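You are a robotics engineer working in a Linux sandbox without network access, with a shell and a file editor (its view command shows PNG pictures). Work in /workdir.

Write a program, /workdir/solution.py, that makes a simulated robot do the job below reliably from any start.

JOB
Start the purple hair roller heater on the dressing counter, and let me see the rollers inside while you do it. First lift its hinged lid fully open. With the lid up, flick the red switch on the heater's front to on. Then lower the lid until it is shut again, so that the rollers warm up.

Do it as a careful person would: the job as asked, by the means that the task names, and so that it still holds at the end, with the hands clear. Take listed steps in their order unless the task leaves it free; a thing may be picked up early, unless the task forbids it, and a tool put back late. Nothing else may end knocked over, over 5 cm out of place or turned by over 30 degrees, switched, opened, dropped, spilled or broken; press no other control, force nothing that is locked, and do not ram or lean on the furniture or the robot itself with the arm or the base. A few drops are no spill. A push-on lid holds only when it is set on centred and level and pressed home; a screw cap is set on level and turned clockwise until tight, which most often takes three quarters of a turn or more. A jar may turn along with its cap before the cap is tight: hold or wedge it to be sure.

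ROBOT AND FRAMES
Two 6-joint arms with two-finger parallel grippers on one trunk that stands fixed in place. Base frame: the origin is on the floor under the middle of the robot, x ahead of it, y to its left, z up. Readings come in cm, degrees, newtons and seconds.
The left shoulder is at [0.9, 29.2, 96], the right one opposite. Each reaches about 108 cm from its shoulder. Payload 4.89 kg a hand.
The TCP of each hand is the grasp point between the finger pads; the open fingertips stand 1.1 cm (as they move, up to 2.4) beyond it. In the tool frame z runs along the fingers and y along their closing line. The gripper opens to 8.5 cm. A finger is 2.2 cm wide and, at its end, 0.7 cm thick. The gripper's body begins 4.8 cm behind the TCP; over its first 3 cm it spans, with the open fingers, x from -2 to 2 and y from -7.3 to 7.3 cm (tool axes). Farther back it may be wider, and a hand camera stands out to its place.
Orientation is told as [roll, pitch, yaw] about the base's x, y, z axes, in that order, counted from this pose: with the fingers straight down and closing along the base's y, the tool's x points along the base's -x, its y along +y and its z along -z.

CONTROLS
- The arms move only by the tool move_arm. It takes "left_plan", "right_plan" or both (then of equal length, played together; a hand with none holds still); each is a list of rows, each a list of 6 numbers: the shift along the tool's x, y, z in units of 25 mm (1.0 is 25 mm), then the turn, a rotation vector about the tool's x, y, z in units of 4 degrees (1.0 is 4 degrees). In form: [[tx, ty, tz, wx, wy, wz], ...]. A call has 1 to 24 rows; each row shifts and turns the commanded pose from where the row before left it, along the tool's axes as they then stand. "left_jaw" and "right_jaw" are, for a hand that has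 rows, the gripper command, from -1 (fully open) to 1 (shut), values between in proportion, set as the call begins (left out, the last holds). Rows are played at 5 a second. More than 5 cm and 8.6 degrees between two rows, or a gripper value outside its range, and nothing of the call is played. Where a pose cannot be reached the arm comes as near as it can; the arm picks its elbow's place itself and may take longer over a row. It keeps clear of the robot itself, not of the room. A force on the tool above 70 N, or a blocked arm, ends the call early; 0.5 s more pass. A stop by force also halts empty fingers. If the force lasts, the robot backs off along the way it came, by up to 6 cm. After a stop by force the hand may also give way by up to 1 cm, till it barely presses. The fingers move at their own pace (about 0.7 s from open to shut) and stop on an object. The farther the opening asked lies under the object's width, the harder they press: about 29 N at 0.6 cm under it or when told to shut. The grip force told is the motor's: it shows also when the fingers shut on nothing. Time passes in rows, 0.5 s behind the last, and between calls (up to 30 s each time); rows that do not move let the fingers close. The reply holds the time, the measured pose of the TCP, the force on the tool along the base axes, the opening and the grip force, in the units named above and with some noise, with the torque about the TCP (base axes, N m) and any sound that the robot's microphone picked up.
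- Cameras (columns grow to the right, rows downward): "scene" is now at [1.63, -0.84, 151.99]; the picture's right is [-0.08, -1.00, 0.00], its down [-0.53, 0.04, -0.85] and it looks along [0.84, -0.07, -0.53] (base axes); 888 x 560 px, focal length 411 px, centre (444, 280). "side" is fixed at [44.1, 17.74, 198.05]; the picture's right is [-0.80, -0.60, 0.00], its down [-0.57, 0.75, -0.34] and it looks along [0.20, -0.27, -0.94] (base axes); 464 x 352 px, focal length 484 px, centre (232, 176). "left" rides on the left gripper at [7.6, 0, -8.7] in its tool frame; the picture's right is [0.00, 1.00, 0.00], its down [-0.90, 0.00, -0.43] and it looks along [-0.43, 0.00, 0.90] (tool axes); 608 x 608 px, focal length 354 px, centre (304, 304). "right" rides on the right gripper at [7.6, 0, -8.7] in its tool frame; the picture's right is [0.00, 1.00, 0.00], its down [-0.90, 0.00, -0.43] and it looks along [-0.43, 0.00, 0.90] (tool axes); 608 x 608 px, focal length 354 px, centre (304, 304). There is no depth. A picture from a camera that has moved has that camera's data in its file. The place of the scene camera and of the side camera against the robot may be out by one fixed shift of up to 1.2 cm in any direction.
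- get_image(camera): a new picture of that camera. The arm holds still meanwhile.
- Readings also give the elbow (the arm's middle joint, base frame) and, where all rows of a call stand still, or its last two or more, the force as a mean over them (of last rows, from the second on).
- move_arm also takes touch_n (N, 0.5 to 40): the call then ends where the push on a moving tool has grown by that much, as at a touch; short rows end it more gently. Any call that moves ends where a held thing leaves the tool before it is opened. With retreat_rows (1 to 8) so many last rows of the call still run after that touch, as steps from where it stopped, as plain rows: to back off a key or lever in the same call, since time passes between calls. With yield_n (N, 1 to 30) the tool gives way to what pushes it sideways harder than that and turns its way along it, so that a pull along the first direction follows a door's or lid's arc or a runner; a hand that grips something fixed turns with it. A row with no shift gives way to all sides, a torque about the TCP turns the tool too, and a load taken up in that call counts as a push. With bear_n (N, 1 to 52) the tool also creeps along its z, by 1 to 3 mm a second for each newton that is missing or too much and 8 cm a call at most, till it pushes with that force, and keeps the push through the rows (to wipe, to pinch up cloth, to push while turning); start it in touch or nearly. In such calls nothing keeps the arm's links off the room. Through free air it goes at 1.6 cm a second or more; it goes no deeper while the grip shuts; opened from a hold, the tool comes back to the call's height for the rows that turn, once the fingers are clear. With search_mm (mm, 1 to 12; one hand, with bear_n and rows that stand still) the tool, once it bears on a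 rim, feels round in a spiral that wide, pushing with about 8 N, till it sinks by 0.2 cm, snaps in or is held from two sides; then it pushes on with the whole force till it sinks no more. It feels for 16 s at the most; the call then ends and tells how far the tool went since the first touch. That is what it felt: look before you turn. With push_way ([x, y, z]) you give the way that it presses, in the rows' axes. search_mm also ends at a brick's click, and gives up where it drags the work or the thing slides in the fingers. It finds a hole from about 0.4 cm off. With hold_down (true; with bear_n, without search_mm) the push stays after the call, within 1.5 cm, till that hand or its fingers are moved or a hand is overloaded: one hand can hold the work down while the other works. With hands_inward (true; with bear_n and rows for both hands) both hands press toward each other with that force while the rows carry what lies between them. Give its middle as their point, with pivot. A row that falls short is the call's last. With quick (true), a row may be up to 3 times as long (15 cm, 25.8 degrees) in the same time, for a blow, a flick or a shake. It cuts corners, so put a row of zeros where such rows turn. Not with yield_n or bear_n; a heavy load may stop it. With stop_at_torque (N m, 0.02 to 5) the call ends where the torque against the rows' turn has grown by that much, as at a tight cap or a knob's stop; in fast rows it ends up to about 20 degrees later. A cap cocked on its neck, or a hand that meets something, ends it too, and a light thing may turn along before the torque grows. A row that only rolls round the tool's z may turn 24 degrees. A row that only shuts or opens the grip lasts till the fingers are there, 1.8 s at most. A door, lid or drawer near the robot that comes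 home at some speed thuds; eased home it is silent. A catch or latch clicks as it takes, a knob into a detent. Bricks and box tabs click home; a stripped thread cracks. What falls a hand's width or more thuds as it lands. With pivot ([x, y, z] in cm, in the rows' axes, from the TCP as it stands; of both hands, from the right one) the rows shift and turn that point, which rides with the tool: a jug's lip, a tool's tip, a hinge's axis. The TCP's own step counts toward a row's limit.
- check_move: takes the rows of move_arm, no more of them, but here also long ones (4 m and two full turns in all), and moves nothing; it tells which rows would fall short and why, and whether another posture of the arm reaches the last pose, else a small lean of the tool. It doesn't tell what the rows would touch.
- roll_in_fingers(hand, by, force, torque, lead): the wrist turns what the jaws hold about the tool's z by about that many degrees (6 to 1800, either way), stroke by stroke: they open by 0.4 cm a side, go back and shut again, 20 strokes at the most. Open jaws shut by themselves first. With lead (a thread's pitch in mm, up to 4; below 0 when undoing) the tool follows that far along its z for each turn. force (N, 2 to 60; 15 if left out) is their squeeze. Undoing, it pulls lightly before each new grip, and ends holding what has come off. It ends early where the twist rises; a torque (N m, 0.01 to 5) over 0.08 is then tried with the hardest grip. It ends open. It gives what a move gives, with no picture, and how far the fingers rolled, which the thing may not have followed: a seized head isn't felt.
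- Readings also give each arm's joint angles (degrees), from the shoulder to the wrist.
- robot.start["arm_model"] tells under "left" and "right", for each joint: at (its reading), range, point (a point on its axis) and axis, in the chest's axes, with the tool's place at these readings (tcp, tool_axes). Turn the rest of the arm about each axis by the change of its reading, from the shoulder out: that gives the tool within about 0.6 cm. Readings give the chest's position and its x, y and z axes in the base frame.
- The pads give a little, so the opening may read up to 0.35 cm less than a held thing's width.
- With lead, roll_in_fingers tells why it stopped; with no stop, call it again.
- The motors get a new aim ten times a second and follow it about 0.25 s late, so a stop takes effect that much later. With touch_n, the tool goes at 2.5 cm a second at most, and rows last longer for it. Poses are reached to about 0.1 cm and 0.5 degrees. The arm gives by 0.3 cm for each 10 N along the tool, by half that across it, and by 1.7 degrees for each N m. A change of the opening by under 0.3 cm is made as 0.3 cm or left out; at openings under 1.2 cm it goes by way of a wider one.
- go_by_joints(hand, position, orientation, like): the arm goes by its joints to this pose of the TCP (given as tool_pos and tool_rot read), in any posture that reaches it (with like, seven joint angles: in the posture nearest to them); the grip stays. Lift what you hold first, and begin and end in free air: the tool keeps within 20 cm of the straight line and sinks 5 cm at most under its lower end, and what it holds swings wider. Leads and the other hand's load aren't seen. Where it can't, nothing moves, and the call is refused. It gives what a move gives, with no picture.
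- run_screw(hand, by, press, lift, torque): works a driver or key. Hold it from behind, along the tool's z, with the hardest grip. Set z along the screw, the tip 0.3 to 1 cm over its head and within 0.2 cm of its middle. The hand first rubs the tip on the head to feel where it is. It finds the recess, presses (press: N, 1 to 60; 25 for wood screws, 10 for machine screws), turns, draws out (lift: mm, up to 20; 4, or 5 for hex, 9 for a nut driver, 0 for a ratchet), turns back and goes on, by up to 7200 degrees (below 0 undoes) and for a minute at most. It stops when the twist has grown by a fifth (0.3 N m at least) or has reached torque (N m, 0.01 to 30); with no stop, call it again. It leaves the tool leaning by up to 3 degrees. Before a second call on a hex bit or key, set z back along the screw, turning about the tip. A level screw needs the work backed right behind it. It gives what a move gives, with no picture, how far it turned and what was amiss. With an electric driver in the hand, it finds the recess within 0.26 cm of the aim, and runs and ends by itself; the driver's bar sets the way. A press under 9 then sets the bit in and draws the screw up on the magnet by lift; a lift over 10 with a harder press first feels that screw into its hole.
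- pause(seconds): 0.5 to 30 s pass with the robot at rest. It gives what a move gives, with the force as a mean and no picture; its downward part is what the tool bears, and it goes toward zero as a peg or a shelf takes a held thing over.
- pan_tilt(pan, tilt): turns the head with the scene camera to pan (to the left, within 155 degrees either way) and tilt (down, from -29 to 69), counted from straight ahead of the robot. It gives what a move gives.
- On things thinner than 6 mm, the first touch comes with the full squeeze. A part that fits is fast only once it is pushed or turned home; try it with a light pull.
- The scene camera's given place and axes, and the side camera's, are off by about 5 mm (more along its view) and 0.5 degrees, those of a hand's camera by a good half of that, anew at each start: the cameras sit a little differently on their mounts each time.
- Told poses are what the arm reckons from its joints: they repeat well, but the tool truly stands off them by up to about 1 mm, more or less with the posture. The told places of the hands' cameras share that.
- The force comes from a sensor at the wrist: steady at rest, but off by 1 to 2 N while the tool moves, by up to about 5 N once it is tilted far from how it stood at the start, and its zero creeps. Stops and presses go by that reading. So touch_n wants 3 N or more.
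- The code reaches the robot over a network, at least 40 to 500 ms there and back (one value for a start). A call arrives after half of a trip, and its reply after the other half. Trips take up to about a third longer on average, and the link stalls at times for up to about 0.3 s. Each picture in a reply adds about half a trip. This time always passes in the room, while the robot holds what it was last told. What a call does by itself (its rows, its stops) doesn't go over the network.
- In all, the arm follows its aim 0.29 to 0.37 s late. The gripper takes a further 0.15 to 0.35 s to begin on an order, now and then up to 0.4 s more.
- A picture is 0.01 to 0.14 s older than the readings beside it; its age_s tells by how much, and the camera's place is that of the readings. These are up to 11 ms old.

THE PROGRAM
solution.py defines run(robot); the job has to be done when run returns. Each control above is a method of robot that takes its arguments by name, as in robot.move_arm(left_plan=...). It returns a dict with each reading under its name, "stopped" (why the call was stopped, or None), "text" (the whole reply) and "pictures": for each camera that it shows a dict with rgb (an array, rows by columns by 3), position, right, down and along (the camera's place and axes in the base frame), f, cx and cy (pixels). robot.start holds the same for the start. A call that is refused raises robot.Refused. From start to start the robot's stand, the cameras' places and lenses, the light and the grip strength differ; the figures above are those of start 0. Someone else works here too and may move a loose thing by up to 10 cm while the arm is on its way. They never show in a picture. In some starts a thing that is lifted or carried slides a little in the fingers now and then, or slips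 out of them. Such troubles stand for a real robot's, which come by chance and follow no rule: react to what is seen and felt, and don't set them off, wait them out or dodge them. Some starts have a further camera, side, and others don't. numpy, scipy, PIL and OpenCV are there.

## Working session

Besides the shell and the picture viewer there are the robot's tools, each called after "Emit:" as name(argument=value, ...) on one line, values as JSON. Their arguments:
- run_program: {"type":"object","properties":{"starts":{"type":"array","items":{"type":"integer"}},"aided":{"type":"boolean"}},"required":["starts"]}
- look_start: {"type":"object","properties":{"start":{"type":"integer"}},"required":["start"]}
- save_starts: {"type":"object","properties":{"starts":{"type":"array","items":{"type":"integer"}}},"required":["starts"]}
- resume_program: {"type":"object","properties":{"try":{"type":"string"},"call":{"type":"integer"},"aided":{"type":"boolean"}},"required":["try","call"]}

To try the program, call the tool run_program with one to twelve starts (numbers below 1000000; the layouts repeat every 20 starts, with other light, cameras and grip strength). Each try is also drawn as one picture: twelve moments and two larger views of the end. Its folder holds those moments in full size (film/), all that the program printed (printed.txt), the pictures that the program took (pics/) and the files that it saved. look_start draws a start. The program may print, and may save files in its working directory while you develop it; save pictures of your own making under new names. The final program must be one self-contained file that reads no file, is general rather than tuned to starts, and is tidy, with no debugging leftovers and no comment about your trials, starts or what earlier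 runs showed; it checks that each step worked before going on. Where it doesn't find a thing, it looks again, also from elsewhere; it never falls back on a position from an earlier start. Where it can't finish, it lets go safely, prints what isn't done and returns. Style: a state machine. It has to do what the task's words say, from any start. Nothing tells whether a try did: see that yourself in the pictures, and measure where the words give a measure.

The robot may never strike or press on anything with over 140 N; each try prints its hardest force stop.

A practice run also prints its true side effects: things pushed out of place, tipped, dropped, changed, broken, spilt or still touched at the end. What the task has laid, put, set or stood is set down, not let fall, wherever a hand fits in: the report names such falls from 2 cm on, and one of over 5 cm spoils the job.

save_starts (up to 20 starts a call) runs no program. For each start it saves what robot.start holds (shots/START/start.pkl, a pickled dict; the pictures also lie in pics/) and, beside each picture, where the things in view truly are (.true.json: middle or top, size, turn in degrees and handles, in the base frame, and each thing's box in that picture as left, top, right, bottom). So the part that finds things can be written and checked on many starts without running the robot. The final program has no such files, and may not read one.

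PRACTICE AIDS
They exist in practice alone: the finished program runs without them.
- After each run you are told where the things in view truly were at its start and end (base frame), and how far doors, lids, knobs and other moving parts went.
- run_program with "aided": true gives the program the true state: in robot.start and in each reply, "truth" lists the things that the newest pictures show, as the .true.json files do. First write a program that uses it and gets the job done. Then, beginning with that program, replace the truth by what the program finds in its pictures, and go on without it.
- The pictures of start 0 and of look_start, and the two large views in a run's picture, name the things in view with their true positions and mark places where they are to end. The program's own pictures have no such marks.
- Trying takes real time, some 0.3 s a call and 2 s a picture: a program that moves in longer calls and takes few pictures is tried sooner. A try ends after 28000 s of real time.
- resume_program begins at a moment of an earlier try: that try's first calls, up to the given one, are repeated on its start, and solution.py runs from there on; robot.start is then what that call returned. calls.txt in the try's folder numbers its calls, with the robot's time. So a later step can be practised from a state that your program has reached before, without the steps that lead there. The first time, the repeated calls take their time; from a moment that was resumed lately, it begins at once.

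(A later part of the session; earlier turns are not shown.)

Emit:
run_program(starts=[100,101,102,103,104,105,106,107,108,109,110,111])

```text
start 100: the program ran to its end; ended at 236 s after 73 calls; force stops 0; side effects: none; picture: runs/021_start100/film.png
truly, at the start (base frame, cm): roller heater lid middle [76.4, 5.0, 102.7], turned to -0.0 degrees (shut 0.0, open 100.0); roller heater switch middle [69.1, -2.5, 94.9], turned to -12.0 degrees (shut -12.0, open 12.0); wax tin bail middle [55.0, -25.5, 96.8], turned to 90.0 degrees (shut 90.0, open 0.0)
truly, at the end (base frame, cm): roller heater lid middle [76.4, 5.0, 102.7], turned to -0.0 degrees (shut 0.0, open 100.0); roller heater switch middle [69.1, -2.5, 95.1], turned to 12.0 degrees (shut -12.0, open 12.0); green hot roller middle [61.0, 5.0, 94.4], turned 0.0 degrees; yellow hot roller middle [61.0, 12.0, 94.4], turned -30.0 degrees; wax tin bail middle [55.0, -25.5, 96.8], turned to 90.0 degrees (shut 90.0, open 0.0); roller heater middle [78.0, 5.0, 97.2], turned -90.0 degrees
truly, parts that move: roller heater lid turns from 0 (shut) to 100 (open) degrees: -0 at the start, -0 to 100 on the way, -0 at the end; roller heater switch turns from -12 (shut) to 12 (open) degrees: -12 at the start, -12 to 12 on the way, 12 at the end; wax tin bail turns from 90 (shut) to 0 (open) degrees: 90 at the start, 90 to 90 on the way, 90 at the end; wax warmer dial turns from 0 (shut) to 140 (open) degrees: 0 at the start, 0 to 0 on the way, 0 at the end; curlers drawer slides from 0 (shut) to 350 (open) mm: 0 at the start, 0 to 0 on the way, 0 at the end
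The lid stands at 0.6 degrees.
The lid stands at 100.1 degrees.
The lamp is off.
The lamp is on.
The lid stands at 100.1 degrees.
The lid stands at 0.6 degrees.
The lamp is on.
Done: the lid was opened, the heater switched on and the lid shut again.

start 101: the program ran to its end; ended at 234 s after 73 calls; force stops 0; side effects: none; picture: runs/021_start101/film.png
truly, at the start (base frame, cm): roller heater lid middle [81.4, 10.0, 102.7], turned to -0.0 degrees (shut 0.0, open 100.0); roller heater switch middle [74.1, 2.5, 94.9], turned to -12.0 degrees (shut -12.0, open 12.0); wax tin bail middle [60.0, -20.5, 96.8], turned to 90.0 degrees (shut 90.0, open 0.0)
truly, at the end (base frame, cm): roller heater lid middle [81.4, 10.0, 102.7], turned to -0.0 degrees (shut 0.0, open 100.0); roller heater switch middle [74.1, 2.5, 95.1], turned to 12.0 degrees (shut -12.0, open 12.0); green hot roller middle [66.0, 10.0, 94.4], turned 0.0 degrees; yellow hot roller middle [66.0, 17.0, 94.4], turned -30.0 degrees; roller heater middle [83.0, 10.0, 97.2], turned -90.0 degrees; wax tin bail middle [60.0, -20.5, 96.8], turned to 90.0 degrees (shut 90.0, open 0.0)
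truly, parts that move: roller heater lid turns from 0 (shut) to 100 (open) degrees: -0 at the start, -0 to 100 on the way, -0 at the end; roller heater switch turns from -12 (shut) to 12 (open) degrees: -12 at the start, -12 to 12 on the way, 12 at the end; wax tin bail turns from 90 (shut) to 0 (open) degrees: 90 at the start, 90 to 90 on the way, 90 at the end; wax warmer dial turns from 0 (shut) to 140 (open) degrees: 0 at the start, 0 to 0 on the way, 0 at the end; curlers drawer slides from 0 (shut) to 350 (open) mm: 0 at the start, 0 to 0 on the way, 0 at the end
The lid stands at 0.4 degrees.
The lid stands at 99.9 degrees.
The lamp is off.
The lamp is on.
The lid stands at 99.8 degrees.
The lid stands at 0.2 degrees.
The lamp is on.
Done: the lid was opened, the heater switched on and the lid shut again.

start 102: the program ran to its end; ended at 233 s after 74 calls; force stops 0; side effects: none; picture: runs/021_start102/film.png
truly, at the start (base frame, cm): roller heater lid middle [81.4, 5.0, 102.7], turned to -0.0 degrees (shut 0.0, open 100.0); roller heater switch middle [74.1, -2.5, 94.9], turned to -12.0 degrees (shut -12.0, open 12.0); wax tin bail middle [60.0, -25.5, 96.8], turned to 90.0 degrees (shut 90.0, open 0.0)
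truly, at the end (base frame, cm): roller heater lid middle [81.4, 5.0, 102.7], turned to -0.0 degrees (shut 0.0, open 100.0); roller heater switch middle [74.1, -2.5, 95.1], turned to 12.0 degrees (shut -12.0, open 12.0); green hot roller middle [66.0, 5.0, 94.4], turned 0.0 degrees; yellow hot roller middle [66.0, 12.0, 94.4], turned -30.0 degrees; roller heater middle [83.0, 5.0, 97.2], turned -90.0 degrees; wax tin bail middle [60.0, -25.5, 96.8], turned to 90.0 degrees (shut 90.0, open 0.0)
truly, parts that move: roller heater lid turns from 0 (shut) to 100 (open) degrees: -0 at the start, -0 to 100 on the way, -0 at the end; roller heater switch turns from -12 (shut) to 12 (open) degrees: -12 at the start, -12 to 12 on the way, 12 at the end; wax tin bail turns from 90 (shut) to 0 (open) degrees: 90 at the start, 90 to 90 on the way, 90 at the end; wax warmer dial turns from 0 (shut) to 140 (open) degrees: 0 at the start, 0 to 0 on the way, 0 at the end; curlers drawer slides from 0 (shut) to 350 (open) mm: 0 at the start, 0 to 0 on the way, 0 at the end
The lid stands at 0.7 degrees.
The lid stands at 100.2 degrees.
The lamp is off.
The lamp is on.
The lid stands at 100.3 degrees.
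The lid stands at 0.5 degrees.
The lamp is on.
Done: the lid was opened, the heater switched on and the lid shut again.

start 103: the program ran to its end; ended at 255 s after 73 calls; force stops 0; side effects: none; picture: runs/021_start103/film.png
truly, at the start (base frame, cm): roller heater lid middle [76.4, 5.0, 102.7], turned to -0.0 degrees (shut 0.0, open 100.0); roller heater switch middle [69.1, -2.5, 94.9], turned to -12.0 degrees (shut -12.0, open 12.0)
truly, at the end (base frame, cm): roller heater lid middle [76.4, 5.0, 102.7], turned to -0.0 degrees (shut 0.0, open 100.0); roller heater switch middle [69.1, -2.5, 95.1], turned to 12.0 degrees (shut -12.0, open 12.0); green hot roller middle [61.0, 5.0, 94.4], turned 0.0 degrees; yellow hot roller middle [61.0, 12.0, 94.4], turned -30.0 degrees; roller heater middle [78.0, 5.0, 97.2], turned -90.0 degrees; wax tin bail middle [55.0, -25.5, 96.8], turned to 90.0 degrees (shut 90.0, open 0.0)
truly, parts that move: roller heater lid turns from 0 (shut) to 100 (open) degrees: -0 at the start, -0 to 100 on the way, -0 at the end; roller heater switch turns from -12 (shut) to 12 (open) degrees: -12 at the start, -12 to 12 on the way, 12 at the end; wax tin bail turns from 90 (shut) to 0 (open) degrees: 90 at the start, 90 to 90 on the way, 90 at the end; wax warmer dial turns from 0 (shut) to 140 (open) degrees: 0 at the start, 0 to 0 on the way, 0 at the end; curlers drawer slides from 0 (shut) to 350 (open) mm: 0 at the start, 0 to 0 on the way, 0 at the end
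The lid stands at 0.4 degrees.
The lid stands at 99.7 degrees.
The lamp is off.
The lamp is on.
The lid stands at 99.7 degrees.
The lid stands at 0.6 degrees.
The lamp is on.
Done: the lid was opened, the heater switched on and the lid shut again.

start 104: the program ran to its end; ended at 247 s after 73 calls; force stops 0; side effects: none; picture: runs/021_start104/film.png
truly, at the start (base frame, cm): roller heater lid middle [81.4, 10.0, 102.7], turned to -0.0 degrees (shut 0.0, open 100.0); roller heater switch middle [74.1, 2.5, 94.9], turned to -12.0 degrees (shut -12.0, open 12.0); wax tin bail middle [60.0, -20.5, 96.8], turned to 90.0 degrees (shut 90.0, open 0.0)
truly, at the end (base frame, cm): roller heater lid middle [81.4, 10.0, 102.7], turned to -0.0 degrees (shut 0.0, open 100.0); roller heater switch middle [74.1, 2.5, 95.1], turned to 12.0 degrees (shut -12.0, open 12.0); green hot roller middle [66.0, 10.0, 94.4], turned 0.0 degrees; yellow hot roller middle [66.0, 17.0, 94.4], turned -30.0 degrees; roller heater middle [83.0, 10.0, 97.2], turned -90.0 degrees; wax tin bail middle [60.0, -20.5, 96.8], turned to 90.0 degrees (shut 90.0, open 0.0)
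truly, parts that move: roller heater lid turns from 0 (shut) to 100 (open) degrees: -0 at the start, -0 to 99.9 on the way, -0 at the end; roller heater switch turns from -12 (shut) to 12 (open) degrees: -12 at the start, -12 to 12 on the way, 12 at the end; wax tin bail turns from 90 (shut) to 0 (open) degrees: 90 at the start, 90 to 90 on the way, 90 at the end; wax warmer dial turns from 0 (shut) to 140 (open) degrees: 0 at the start, 0 to 0 on the way, 0 at the end; curlers drawer slides from 0 (shut) to 350 (open) mm: 0 at the start, 0 to 0 on the way, 0 at the end
The lid stands at 0.3 degrees.
The lid stands at 99.8 degrees.
The lamp is off.
The lamp is on.
The lid stands at 99.9 degrees.
The lid stands at 0.3 degrees.
The lamp is on.
Done: the lid was opened, the heater switched on and the lid shut again.

start 105: the program ran to its end; ended at 249 s after 73 calls; force stops 0; side effects: none; picture: runs/021_start105/film.png
truly, at the start (base frame, cm): roller heater lid middle [81.4, 5.0, 102.7], turned to -0.0 degrees (shut 0.0, open 100.0); roller heater switch middle [74.1, -2.5, 94.9], turned to -12.0 degrees (shut -12.0, open 12.0); wax tin bail middle [60.0, -25.5, 96.8], turned to 90.0 degrees (shut 90.0, open 0.0)
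truly, at the end (base frame, cm): roller heater lid middle [81.4, 5.0, 102.7], turned to -0.0 degrees (shut 0.0, open 100.0); roller heater switch middle [74.1, -2.5, 95.1], turned to 12.0 degrees (shut -12.0, open 12.0); green hot roller middle [66.0, 5.0, 94.4], turned 0.0 degrees; yellow hot roller middle [66.0, 12.0, 94.4], turned -30.0 degrees; roller heater middle [83.0, 5.0, 97.2], turned -90.0 degrees; wax tin bail middle [60.0, -25.5, 96.8], turned to 90.0 degrees (shut 90.0, open 0.0)
truly, parts that move: roller heater lid turns from 0 (shut) to 100 (open) degrees: -0 at the start, -0 to 100 on the way, -0 at the end; roller heater switch turns from -12 (shut) to 12 (open) degrees: -12 at the start, -12 to 12 on the way, 12 at the end; wax tin bail turns from 90 (shut) to 0 (open) degrees: 90 at the start, 90 to 90 on the way, 90 at the end; wax warmer dial turns from 0 (shut) to 140 (open) degrees: 0 at the start, 0 to 0 on the way, 0 at the end; curlers drawer slides from 0 (shut) to 350 (open) mm: 0 at the start, 0 to 0 on the way, 0 at the end
The lid stands at 0.3 degrees.
The lid stands at 98.9 degrees.
The lamp is off.
The lamp is on.
The lid stands at 98.9 degrees.
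The lid stands at 0.3 degrees.
The lamp is on.
Done: the lid was opened, the heater switched on and the lid shut again.

start 106: the program ran to its end; ended at 234 s after 73 calls; force stops 0; side effects: none; picture: runs/021_start106/film.png
truly, at the start (base frame, cm): roller heater lid middle [76.4, 5.0, 102.7], turned to -0.0 degrees (shut 0.0, open 100.0); roller heater switch middle [69.1, -2.5, 94.9], turned to -12.0 degrees (shut -12.0, open 12.0); wax tin bail middle [55.0, -25.5, 96.8], turned to 90.0 degrees (shut 90.0, open 0.0)
truly, at the end (base frame, cm): roller heater lid middle [76.4, 5.0, 102.7], turned to -0.0 degrees (shut 0.0, open 100.0); roller heater switch middle [69.1, -2.5, 95.1], turned to 12.0 degrees (shut -12.0, open 12.0); green hot roller middle [61.0, 5.0, 94.4], turned 0.0 degrees; yellow hot roller middle [61.0, 12.0, 94.4], turned -30.0 degrees; wax tin bail middle [55.0, -25.5, 96.8], turned to 90.0 degrees (shut 90.0, open 0.0); roller heater middle [78.0, 5.0, 97.2], turned -90.0 degrees
truly, parts that move: roller heater lid turns from 0 (shut) to 100 (open) degrees: -0 at the start, -0 to 100 on the way, -0 at the end; roller heater switch turns from -12 (shut) to 12 (open) degrees: -12 at the start, -12 to 12 on the way, 12 at the end; wax tin bail turns from 90 (shut) to 0 (open) degrees: 90 at the start, 90 to 90 on the way, 90 at the end; wax warmer dial turns from 0 (shut) to 140 (open) degrees: 0 at the start, 0 to 0 on the way, 0 at the end; curlers drawer slides from 0 (shut) to 350 (open) mm: 0 at the start, 0 to 0 on the way, 0 at the end
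The lid stands at 0.3 degrees.
The lid stands at 99.4 degrees.
The lamp is off.
The lamp is on.
The lid stands at 99.4 degrees.
The lid stands at 0.3 degrees.
The lamp is on.
Done: the lid was opened, the heater switched on and the lid shut again.

start 107: the program ran to its end; ended at 234 s after 73 calls; force stops 0; side effects: none; picture: runs/021_start107/film.png
truly, at the start (base frame, cm): roller heater lid middle [81.4, 10.0, 102.7], turned to -0.0 degrees (shut 0.0, open 100.0); roller heater switch middle [74.1, 2.5, 94.9], turned to -12.0 degrees (shut -12.0, open 12.0); wax tin bail middle [60.0, -20.5, 96.8], turned to 90.0 degrees (shut 90.0, open 0.0)
truly, at the end (base frame, cm): roller heater lid middle [81.4, 10.0, 102.7], turned to -0.0 degrees (shut 0.0, open 100.0); roller heater switch middle [74.1, 2.5, 95.1], turned to 12.0 degrees (shut -12.0, open 12.0); green hot roller middle [66.0, 10.0, 94.4], turned 0.0 degrees; yellow hot roller middle [66.0, 17.0, 94.4], turned -30.0 degrees; roller heater middle [83.0, 10.0, 97.2], turned -90.0 degrees; wax tin bail middle [60.0, -20.5, 96.8], turned to 90.0 degrees (shut 90.0, open 0.0)
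truly, parts that move: roller heater lid turns from 0 (shut) to 100 (open) degrees: -0 at the start, -0 to 100 on the way, -0 at the end; roller heater switch turns from -12 (shut) to 12 (open) degrees: -12 at the start, -12 to 12 on the way, 12 at the end; wax tin bail turns from 90 (shut) to 0 (open) degrees: 90 at the start, 90 to 90 on the way, 90 at the end; wax warmer dial turns from 0 (shut) to 140 (open) degrees: 0 at the start, 0 to 0 on the way, 0 at the end; curlers drawer slides from 0 (shut) to 350 (open) mm: 0 at the start, 0 to 0 on the way, 0 at the end
The lid stands at 0.3 degrees.
The lid stands at 100.1 degrees.
The lamp is off.
The lamp is on.
The lid stands at 100.1 degrees.
The lid stands at 0.4 degrees.
The lamp is on.
Done: the lid was opened, the heater switched on and the lid shut again.

start 108: the program ran to its end; ended at 277 s after 83 calls; force stops 0; side effects: none; picture: runs/021_start108/film.png
truly, at the start (base frame, cm): roller heater lid middle [81.4, 5.0, 102.7], turned to -0.0 degrees (shut 0.0, open 100.0); roller heater switch middle [74.1, -2.5, 94.9], turned to -12.0 degrees (shut -12.0, open 12.0)
truly, at the end (base frame, cm): roller heater lid middle [81.4, 5.0, 102.7], turned to -0.0 degrees (shut 0.0, open 100.0); roller heater switch middle [74.1, -2.5, 95.1], turned to 12.0 degrees (shut -12.0, open 12.0); green hot roller middle [66.0, 5.0, 94.4], turned 0.0 degrees; yellow hot roller middle [66.0, 12.0, 94.4], turned -30.0 degrees; roller heater middle [83.0, 5.0, 97.2], turned -90.0 degrees; wax tin bail middle [60.0, -25.5, 96.8], turned to 90.0 degrees (shut 90.0, open 0.0)
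truly, parts that move: roller heater lid turns from 0 (shut) to 100 (open) degrees: -0 at the start, -0 to 99.8 on the way, -0 at the end; roller heater switch turns from -12 (shut) to 12 (open) degrees: -12 at the start, -12 to 12 on the way, 12 at the end; wax tin bail turns from 90 (shut) to 0 (open) degrees: 90 at the start, 90 to 90 on the way, 90 at the end; wax warmer dial turns from 0 (shut) to 140 (open) degrees: 0 at the start, 0 to 0 on the way, 0 at the end; curlers drawer slides from 0 (shut) to 350 (open) mm: 0 at the start, 0 to 0 on the way, 0 at the end
The lid stands at 0.4 degrees.
The lid stands at 99.8 degrees.
The lamp is off.
The lid stands at 99.8 degrees.
The lamp is off.
The lamp is on.
The lid stands at 99.7 degrees.
The lid stands at 0.3 degrees.
The lamp is on.
Done: the lid was opened, the heater switched on and the lid shut again.

start 109: the program ran to its end; ended at 238 s after 73 calls; force stops 0; side effects: none; picture: runs/021_start109/film.png
truly, at the start (base frame, cm): roller heater lid middle [76.4, 5.0, 102.7], turned to -0.0 degrees (shut 0.0, open 100.0); roller heater switch middle [69.1, -2.5, 94.9], turned to -12.0 degrees (shut -12.0, open 12.0); wax tin bail middle [55.0, -25.5, 96.8], turned to 90.0 degrees (shut 90.0, open 0.0)
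truly, at the end (base frame, cm): roller heater lid middle [76.5, 5.0, 102.7], turned to -0.0 degrees (shut 0.0, open 100.0); roller heater switch middle [69.1, -2.5, 95.1], turned to 12.0 degrees (shut -12.0, open 12.0); green hot roller middle [61.0, 5.0, 94.4], turned 0.0 degrees; yellow hot roller middle [61.0, 12.0, 94.4], turned -30.0 degrees; wax tin bail middle [55.0, -25.5, 96.8], turned to 90.0 degrees (shut 90.0, open 0.0); roller heater middle [78.0, 5.0, 97.2], turned -90.0 degrees
truly, parts that move: roller heater lid turns from 0 (shut) to 100 (open) degrees: -0 at the start, -0 to 100 on the way, -0 at the end; roller heater switch turns from -12 (shut) to 12 (open) degrees: -12 at the start, -12 to 12 on the way, 12 at the end; wax tin bail turns from 90 (shut) to 0 (open) degrees: 90 at the start, 90 to 90 on the way, 90 at the end; wax warmer dial turns from 0 (shut) to 140 (open) degrees: 0 at the start, 0 to 0 on the way, 0 at the end; curlers drawer slides from 0 (shut) to 350 (open) mm: 0 at the start, 0 to 0 on the way, 0 at the end
The lid stands at 0.4 degrees.
The lid stands at 99.8 degrees.
The lamp is off.
The lamp is on.
The lid stands at 99.7 degrees.
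The lid stands at 0.4 degrees.
The lamp is on.
Done: the lid was opened, the heater switched on and the lid shut again.

start 110: the program ran to its end; ended at 235 s after 73 calls; force stops 0; side effects: none; picture: runs/021_start110/film.png
truly, at the start (base frame, cm): roller heater lid middle [81.4, 10.0, 102.7], turned to -0.0 degrees (shut 0.0, open 100.0); roller heater switch middle [74.1, 2.5, 94.9], turned to -12.0 degrees (shut -12.0, open 12.0); wax tin bail middle [60.0, -20.5, 96.8], turned to 90.0 degrees (shut 90.0, open 0.0)
truly, at the end (base frame, cm): roller heater lid middle [81.4, 10.0, 102.7], turned to -0.0 degrees (shut 0.0, open 100.0); roller heater switch middle [74.1, 2.5, 95.1], turned to 12.0 degrees (shut -12.0, open 12.0); green hot roller middle [66.0, 10.0, 94.4], turned 0.0 degrees; yellow hot roller middle [66.0, 17.0, 94.4], turned -30.0 degrees; roller heater middle [83.0, 10.0, 97.2], turned -90.0 degrees; wax tin bail middle [60.0, -20.5, 96.8], turned to 90.0 degrees (shut 90.0, open 0.0)
truly, parts that move: roller heater lid turns from 0 (shut) to 100 (open) degrees: -0 at the start, -0 to 100 on the way, -0 at the end; roller heater switch turns from -12 (shut) to 12 (open) degrees: -12 at the start, -12 to 12 on the way, 12 at the end; wax tin bail turns from 90 (shut) to 0 (open) degrees: 90 at the start, 90 to 90 on the way, 90 at the end; wax warmer dial turns from 0 (shut) to 140 (open) degrees: 0 at the start, 0 to 0 on the way, 0 at the end; curlers drawer slides from 0 (shut) to 350 (open) mm: 0 at the start, 0 to 0 on the way, 0 at the end
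The lid stands at 0.4 degrees.
The lid stands at 99.8 degrees.
The lamp is off.
The lamp is on.
The lid stands at 99.9 degrees.
The lid stands at 0.2 degrees.
The lamp is on.
Done: the lid was opened, the heater switched on and the lid shut again.

start 111: the program ran to its end; ended at 231 s after 73 calls; force stops 0; side effects: none; picture: runs/021_start111/film.png
truly, at the start (base frame, cm): roller heater lid middle [81.4, 5.0, 102.7], turned to -0.0 degrees (shut 0.0, open 100.0); roller heater switch middle [74.1, -2.5, 94.9], turned to -12.0 degrees (shut -12.0, open 12.0)
truly, at the end (base frame, cm): roller heater lid middle [81.4, 5.0, 102.7], turned to -0.0 degrees (shut 0.0, open 100.0); roller heater switch middle [74.1, -2.5, 95.1], turned to 12.0 degrees (shut -12.0, open 12.0); green hot roller middle [66.0, 5.0, 94.4], turned 0.0 degrees; yellow hot roller middle [66.0, 12.0, 94.4], turned -30.0 degrees; roller heater middle [83.0, 5.0, 97.2], turned -90.0 degrees; wax tin bail middle [60.0, -25.5, 96.8], turned to 90.0 degrees (shut 90.0, open 0.0)
truly, parts that move: roller heater lid turns from 0 (shut) to 100 (open) degrees: -0 at the start, -0 to 100 on the way, -0 at the end; roller heater switch turns from -12 (shut) to 12 (open) degrees: -12 at the start, -12 to 12 on the way, 12 at the end; wax tin bail turns from 90 (shut) to 0 (open) degrees: 90 at the start, 90 to 90 on the way, 90 at the end; wax warmer dial turns from 0 (shut) to 140 (open) degrees: 0 at the start, 0 to 0 on the way, 0 at the end; curlers drawer slides from 0 (shut) to 350 (open) mm: 0 at the start, 0 to 0 on the way, 0 at the end
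The lid stands at 0.4 degrees.
The lid stands at 99.6 degrees.
The lamp is off.
The lamp is on.
The lid stands at 99.6 degrees.
The lid stands at 0.4 degrees.
The lamp is on.
Done: the lid was opened, the heater switched on and the lid shut again.
```

```bash
cd /workdir; sed -n 28,52p runs/021_start108/calls.txt; cat work/main.py work/dev.py > solution.py
```

```text
28 80.8 s move_arm
29 91.8 s move_arm
30 92.0 s get_image
31 102.4 s move_arm
32 102.5 s get_image
33 109.1 s move_arm
34 109.2 s get_image
35 112.3 s move_arm
36 116.0 s move_arm
37 118.3 s move_arm
38 121.5 s move_arm
39 134.2 s move_arm
40 134.3 s get_image
41 144.7 s move_arm
42 144.8 s get_image
43 151.5 s move_arm
44 151.6 s get_image
45 154.6 s move_arm
46 158.0 s move_arm
47 160.4 s move_arm
48 163.2 s move_arm
49 165.4 s move_arm
50 167.8 s move_arm
51 171.0 s move_arm
52 177.3 s move_arm
```

Emit:
run_program(starts=[108], aided=true)

```text
start 108: the program ran to its end; ended at 234 s after 73 calls; force stops 0; side effects: none; picture: runs/022_start108/film.png
truly, at the start (base frame, cm): roller heater lid middle [81.4, 5.0, 102.7], turned to -0.0 degrees (shut 0.0, open 100.0); roller heater switch middle [74.1, -2.5, 94.9], turned to -12.0 degrees (shut -12.0, open 12.0)
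truly, at the end (base frame, cm): roller heater lid middle [81.4, 5.0, 102.7], turned to -0.0 degrees (shut 0.0, open 100.0); roller heater switch middle [74.1, -2.5, 95.1], turned to 12.0 degrees (shut -12.0, open 12.0); green hot roller middle [66.0, 5.0, 94.4], turned 0.0 degrees; yellow hot roller middle [66.0, 12.0, 94.4], turned -30.0 degrees; roller heater middle [83.0, 5.0, 97.2], turned -90.0 degrees; wax tin bail middle [60.0, -25.5, 96.8], turned to 90.0 degrees (shut 90.0, open 0.0)
truly, parts that move: roller heater lid turns from 0 (shut) to 100 (open) degrees: -0 at the start, -0 to 100 on the way, -0 at the end; roller heater switch turns from -12 (shut) to 12 (open) degrees: -12 at the start, -12 to 12 on the way, 12 at the end; wax tin bail turns from 90 (shut) to 0 (open) degrees: 90 at the start, 90 to 90 on the way, 90 at the end; wax warmer dial turns from 0 (shut) to 140 (open) degrees: 0 at the start, 0 to 0 on the way, 0 at the end; curlers drawer slides from 0 (shut) to 350 (open) mm: 0 at the start, 0 to 0 on the way, 0 at the end
The lid stands at 0.5 degrees.
The lid stands at 100.0 degrees.
The lamp is off.
The lamp is on.
The lid stands at 99.9 degrees.
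The lid stands at 0.3 degrees.
The lamp is on.
Done: the lid was opened, the heater switched on and the lid shut again.
```

```bash
cd /workdir; cp work/main.py solution.py; d=$(ls -d runs/*_start108 | tail -1); echo $d; sed 's/  */ /g; s/\[ /[/g; s/ \]/]/g' $d/log.txt | sed -n 28,52p | cut -c1-300
```

```text
runs/022_start108
28 survey/withdraw t81 [83.51 4.93 129.54] F [-1.1 -1.5 -0.2] Ty -0.13 w 6.56 0.1 j7 -165 T[91.6 5. 103.8 -0. 100.] sw-12.0 tilt0 err[0.03 0.09 0. 0.02 0.]
29 survey t92 [59.07 5.2 128.66] F [-0.7 -2.2 -0.6] Ty -0.15 w 8.52 0.0 j7 -159 T[91.6 5. 103.8 -0. 100.] sw-12.0 tilt0 err[0.03 0.09 0. 0.02 0.]
30 survey get_image T[91.6 5. 103.8 -0. 100.] sw-12.0 tilt0 err[0.03 0.09 0. 0.02 0.] 
31 read_lamp t102 [63.17 5.22 108.44] F [-1.4 -1.7 0.4] Ty -0.11 w 8.52 0.2 j7 -160 T[91.6 5. 103.8 -0. 100.] sw-12.0 tilt0 err[-0.07 0.18 -0.06 -0.11 -0.]
32 read_lamp/track get_image T[91.6 5. 103.8 -0. 100.] sw-12.0 tilt0 err[-0.07 0.18 -0.06 -0.11 -0.] 
33 reach_switch t109 [68.15 -2.32 98.8] F [-1.1 -1.4 0.1] Ty -0.13 w 3.0 0.1 j7 -156 T[91.6 5. 103.8 -0. 100.] sw-12.0 tilt0 err[0.09 0.15 -0.11 0.09 -0.]
34 reach_switch/track get_image T[91.6 5. 103.8 -0. 100.] sw-12.0 tilt0 err[0.09 0.15 -0.11 0.09 -0.] 
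35 reach_switch t112 [71.09 -2.56 95.73] F [-1. -0.7 0.5] Ty -0.11 w 3.0 0.1 j7 -154 T[91.6 5. 103.8 -0. 100.] sw-12.0 tilt0 err[0.08 0.06 -0.08 0.09 -0.]
36 reach_switch t115 [72.53 -2.43 95.69] F [-1.5 -0.7 0.3] Ty -0.18 w 3.0 0.1 j7 -155 T[91.6 5. 103.8 -0. 100.] sw-12.0 tilt0 err[0.08 0.06 -0.08 0.09 -0.]
37 flick t118 [72.51 -2.46 95.73] F [-1.3 -4.3 0.] Ty -0.19 w 1.4 31.8 j7 -155 T[91.6 5. 103.8 -0. 100.] sw-12.0 tilt0 err[0.08 0.06 -0.08 0.09 -0.]
38 flick t120 [72.91 -2.47 96.44] F [-3.8 -0.2 1.3] Ty -0.07 w 1.4 31.5 j7 -156 ['heard: click'] T[91.6 5. 103.8 -0. 100.] sw10.6 tilt0 err[0.08 0.06 -0.08 0.09 -0.]
39 flick t123 [72.95 -2.48 96.36] F [0. 0.1 0.2] Ty 0.02 w 2.96 0.1 j7 -156 T[91.6 5. 103.8 -0. 100.] sw12.0 tilt0 err[0.08 0.06 -0.08 0.09 -0.]
40 flick/withdraw t125 [72.9 -2.45 99.38] F [-0.2 -0.4 0.4] Ty -0.02 w 2.96 0.0 j7 -156 T[91.6 5. 103.8 -0. 100.] sw12.0 tilt0 err[0.08 0.06 -0.08 0.09 -0.]
41 flick/withdraw t128 [72.81 -2.45 104.33] F [0. -0.1 -0.1] Ty -0.01 w 2.96 0.1 j7 -156 T[91.6 5. 103.8 -0. 100.] sw12.0 tilt0 err[0.08 0.06 -0.08 0.09 -0.]
42 read_lamp t135 [63.4 5.05 108.46] F [-1. -2.5 -0.6] Ty -0.19 w 8.48 0.0 j7 -160 T[91.6 5. 103.8 -0. 100.] sw12.0 tilt0 err[0.08 0.06 -0.08 0.09 -0.]
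43 read_lamp/track get_image T[91.6 5. 103.8 -0. 100.] sw12.0 tilt0 err[0.08 0.06 -0.08 0.09 -0.] 
44 survey t144 [59.07 5.06 128.48] F [-1.5 -2.5 -0.5] Ty -0.22 w 8.48 0.0 j7 -158 T[91.6 5. 103.8 -0. 100.] sw12.0 tilt0 err[0.07 0.15 -0.09 -0.03 0.]
45 survey get_image T[91.6 5. 103.8 -0. 100.] sw12.0 tilt0 err[0.07 0.15 -0.09 -0.03 0.] 
46 reach_tab t156 [83.5 5.2 129.63] F [-1.1 -1.6 -0.3] Ty -0.17 w 6.48 0.0 j7 -166 T[91.6 5. 103.8 -0. 100.] sw12.0 tilt0 err[-0.06 0.22 -0.03 -0.2 -0.06]
47 reach_tab/track get_image T[91.6 5. 103.8 -0. 100.] sw12.0 tilt0 err[-0.06 0.22 -0.03 -0.2 -0.06] 
48 reach_tab t160 [87.35 5.13 126.12] F [-1.1 -1.7 -0.6] Ty -0.19 w 6.48 0.0 j7 -166 T[91.6 5. 103.8 -0. 100.] sw12.0 tilt0 err[-0.07 0.1 0. -0.16 0.46]
49 reach_tab/track get_image T[91.6 5. 103.8 -0. 100.] sw12.0 tilt0 err[-0.07 0.1 0. -0.16 0.46] 
50 reach_tab t163 [89.28 5.08 124.] F [-1.1 -1.8 0.] Ty -0.14 w 6.48 0.2 j7 -166 T[91.6 5. 103.8 -0. 100.] sw12.0 tilt0 err[-0.06 0.07 0. -0.06 0.25]
51 grip t166 [89.26 5. 124.02] F [0.2 -5.5 0.2] Ty -0.24 w 4.0 18.9 j7 -166 T[91.6 5. 103.8 -0. 100.] sw12.0 tilt0 err[-0.06 0.07 0. -0.06 0.25]
52 swing t168 [86.67 5.03 123.69] F [-0.1 -2.7 1.7] Ty -0.17 w 4.0 18.8 j7 -166 T[91.6 5. 103.8 -0. 92.1] sw12.0 tilt0 err[-0.06 0.07 0. -0.06 8.15]
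```

View /workdir/runs/021_start108/film.png

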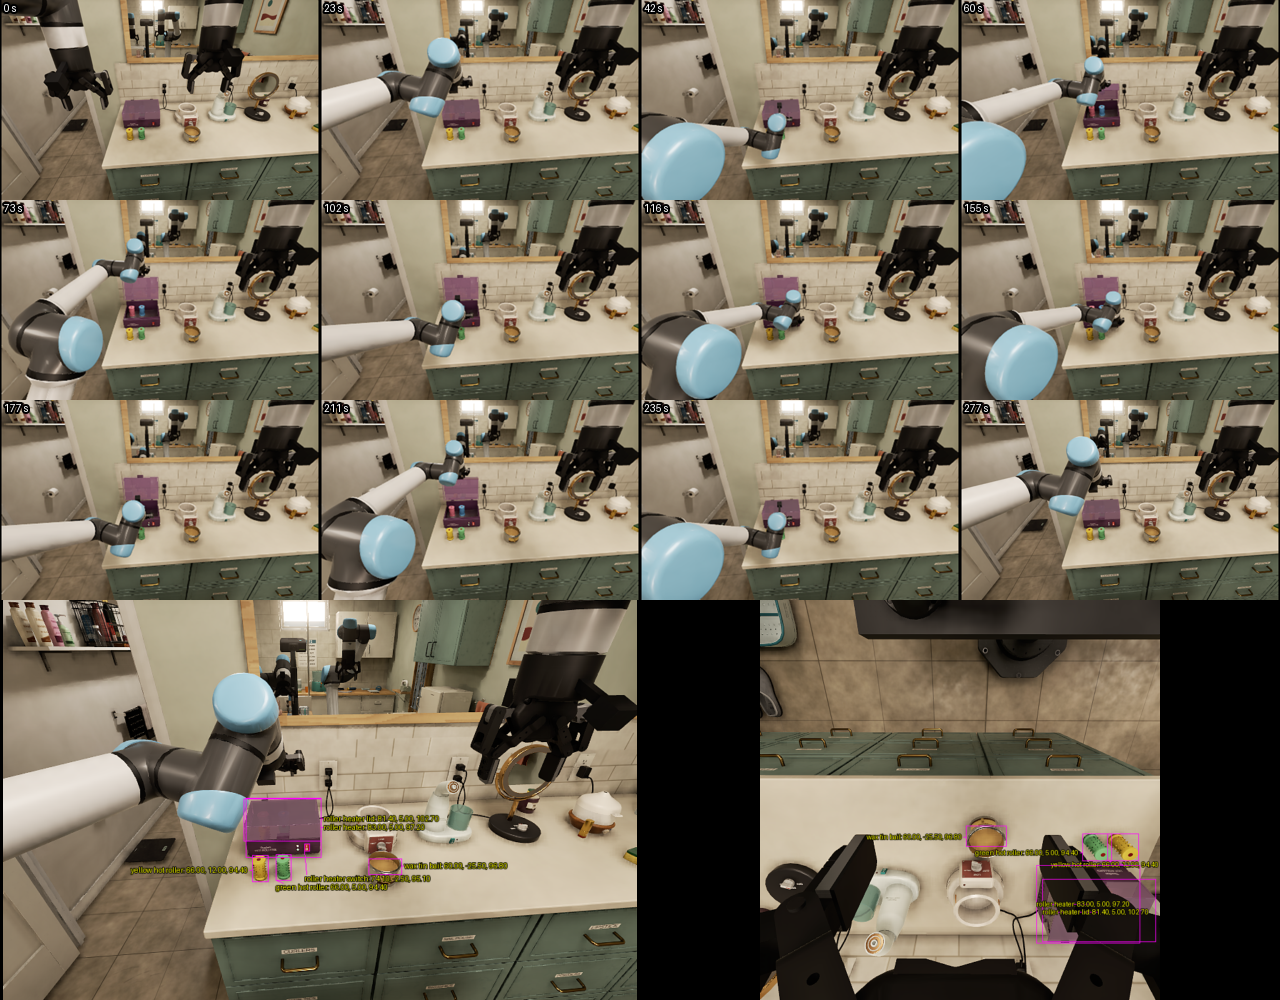

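```bash
cd /workdir; cat > solution.py <<'E'
def run(robot):
    s=robot.start
    print(s['text'][:900]); print(s['stopped'])
    for t in s.get('truth',[]):
        if 'heater' in t['name']: print(t)
E
```

```text
(no output)
```

Emit:
resume_program(try="021_start108", call=36, aided=true)

```text
start 108: the program ran to its end; ended at 116 s after 0 calls; force stops 0; side effects: none; picture: runs/023_start108/film.png
truly, at the start (base frame, cm): roller heater lid middle [81.4, 5.0, 102.7], turned to -0.0 degrees (shut 0.0, open 100.0); roller heater switch middle [74.1, -2.5, 94.9], turned to -12.0 degrees (shut -12.0, open 12.0)
truly, at the end (base frame, cm): roller heater lid middle [92.3, 5.0, 114.0], turned to 99.8 degrees (shut 0.0, open 100.0); roller heater switch middle [74.1, -2.5, 94.9], turned to -12.0 degrees (shut -12.0, open 12.0); green hot roller middle [66.0, 5.0, 94.4], turned 0.0 degrees; roller heater middle [83.0, 5.0, 97.2], turned -90.0 degrees; blue hot roller middle [84.0, 5.0, 99.1], turned -60.0 degrees; yellow hot roller middle [66.0, 12.0, 94.4], turned -30.0 degrees; wax warmer dial middle [72.1, -27.0, 95.2], turned to 0.0 degrees (shut 0.0, open 140.0); wax tin middle [63.0, -25.0, 94.1], turned -80.0 degrees; wax warmer middle [82.3, -27.0, 96.0], turned -90.0 degrees; roller heater cord middle [97.4, -10.6, 95.1]; wax tin bail middle [60.0, -25.5, 96.8], turned to 90.0 degrees (shut 90.0, open 0.0); curlers drawer middle [65.0, 1.0, 70.2], slid to 0.0 (shut 0.0, open 35.0); wax warmer cord middle [97.2, -14.9, 96.9]; roller heater plug middle [105.3, -13.0, 103.4], turned -90.0 degrees; wax warmer plug middle [105.3, -13.0, 108.6], turned -90.0 degrees
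truly, parts that move: roller heater lid turns from 0 (shut) to 100 (open) degrees: -0 at the start, -0 to 99.8 on the way, 99.8 at the end; roller heater switch turns from -12 (shut) to 12 (open) degrees: -12 at the start, -12 to -12 on the way, -12 at the end; wax tin bail turns from 90 (shut) to 0 (open) degrees: 90 at the start, 90 to 90 on the way, 90 at the end; wax warmer dial turns from 0 (shut) to 140 (open) degrees: 0 at the start, 0 to 0 on the way, 0 at the end; curlers drawer slides from 0 (shut) to 350 (open) mm: 0 at the start, 0 to 0 on the way, 0 at the end
time: 116.0
left_tool_pos: [72.57, -2.53, 95.64]
left_tool_rot: [-0.2, 23.0, 180.0]
left_contact_force: [-1.2, -1.1, 0.5]
left_mean force: [-3.39, -0.42, 0.45]
left_ft_torque: [0.13, -0.11, 0.03]
left_grip_width: 3.0
left_grip_force: 0.1
left_joint angles: [27.3, 37.4, 0.0, 75.7, 133.7, 100.5, -154.6]
left_elbow: [28.59, 29.5, 129.81]
right_tool_pos: [35.07, -31.62, 136.9]
right_tool_rot: [0.1, 0.1, 0.0]
right_contact_force: [0.0, 0.0, -1.0]
right_mean force: [-0.08, -0.03, -0.74]
right_ft_torque: [0.01, 0.02, 0.0]
right_grip_width: 8.52
right_grip_force: 0.0
right_joint angles: [-6.2, -17.4, 0.0, 68.6, 51.1, 89.9, -6.3]
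right_elbow: [-6.6, -39.91, 136.5]
left joints allow a turn about the tool's z of: [20.0, -330.0]
chest position: [-0.0, -0.01, 95.99]
chest axes: [[1.0, 0.0, 0.0], [0.0, 1.0, 0.0], [0.0, 0.0, 1.0]]
head pan, tilt: [-4.7, 29.0]
stopped in row 13 (left hand): the force on
stopped in row 13 (left hand): the force on the tool changed by as much as was asked; the commanded pose now lies on the row's line, as far along as the tool got
{'name': 'roller heater lid', 'centre': [92.3, 5.0, 114.0], 'handles': [[90.5, 5.0, 122.6]], 'moves': 'turns', 'axis': [0.0, 1.0, 0.0], 'pivot': [91.6, 5.0, 103.8], 'now': 99.8, 'shut_open': [0.0, 100.0]}
{'name': 'roller heater switch', 'centre': [74.1, -2.5, 94.9], 'handles': [[73.6, -2.5, 95.5], [73.9, -2.5, 94.1]], 'moves': 'turns', 'axis': [0.0, 1.0, 0.0], 'pivot': [74.5, -2.5, 95.0], 'now': -12.0, 'shut_open': [-12.0, 12.0]}
{'name': 'roller heater', 'centre': [83.0, 5.0, 97.2], 'size': [24.0, 17.0, 12.5], 'yaw': -90.0, 'tilt': 0, 'foot_top_z': [91.0, 103.5]}
{'name': 'roller heater cord', 'centre': [97.4, -10.6, 95.1], 'corners': [[102.3, -13.0, 103.0], [91.5, -3.0, 93.0], [91.5, -3.0, 93.0], [98.5, -14.1, 95.5]], 'top_z': 103.3}
{'name': 'roller heater plug', 'centre': [105.3, -13.0, 103.4], 'size': [3.0, 2.4, 2.8], 'yaw': -90.0, 'tilt': 90, 'foot_top_z': [102.2, 104.6]}
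```

```bash
cd /workdir; cp work/main.py solution.py
```

```text
(no output)
```

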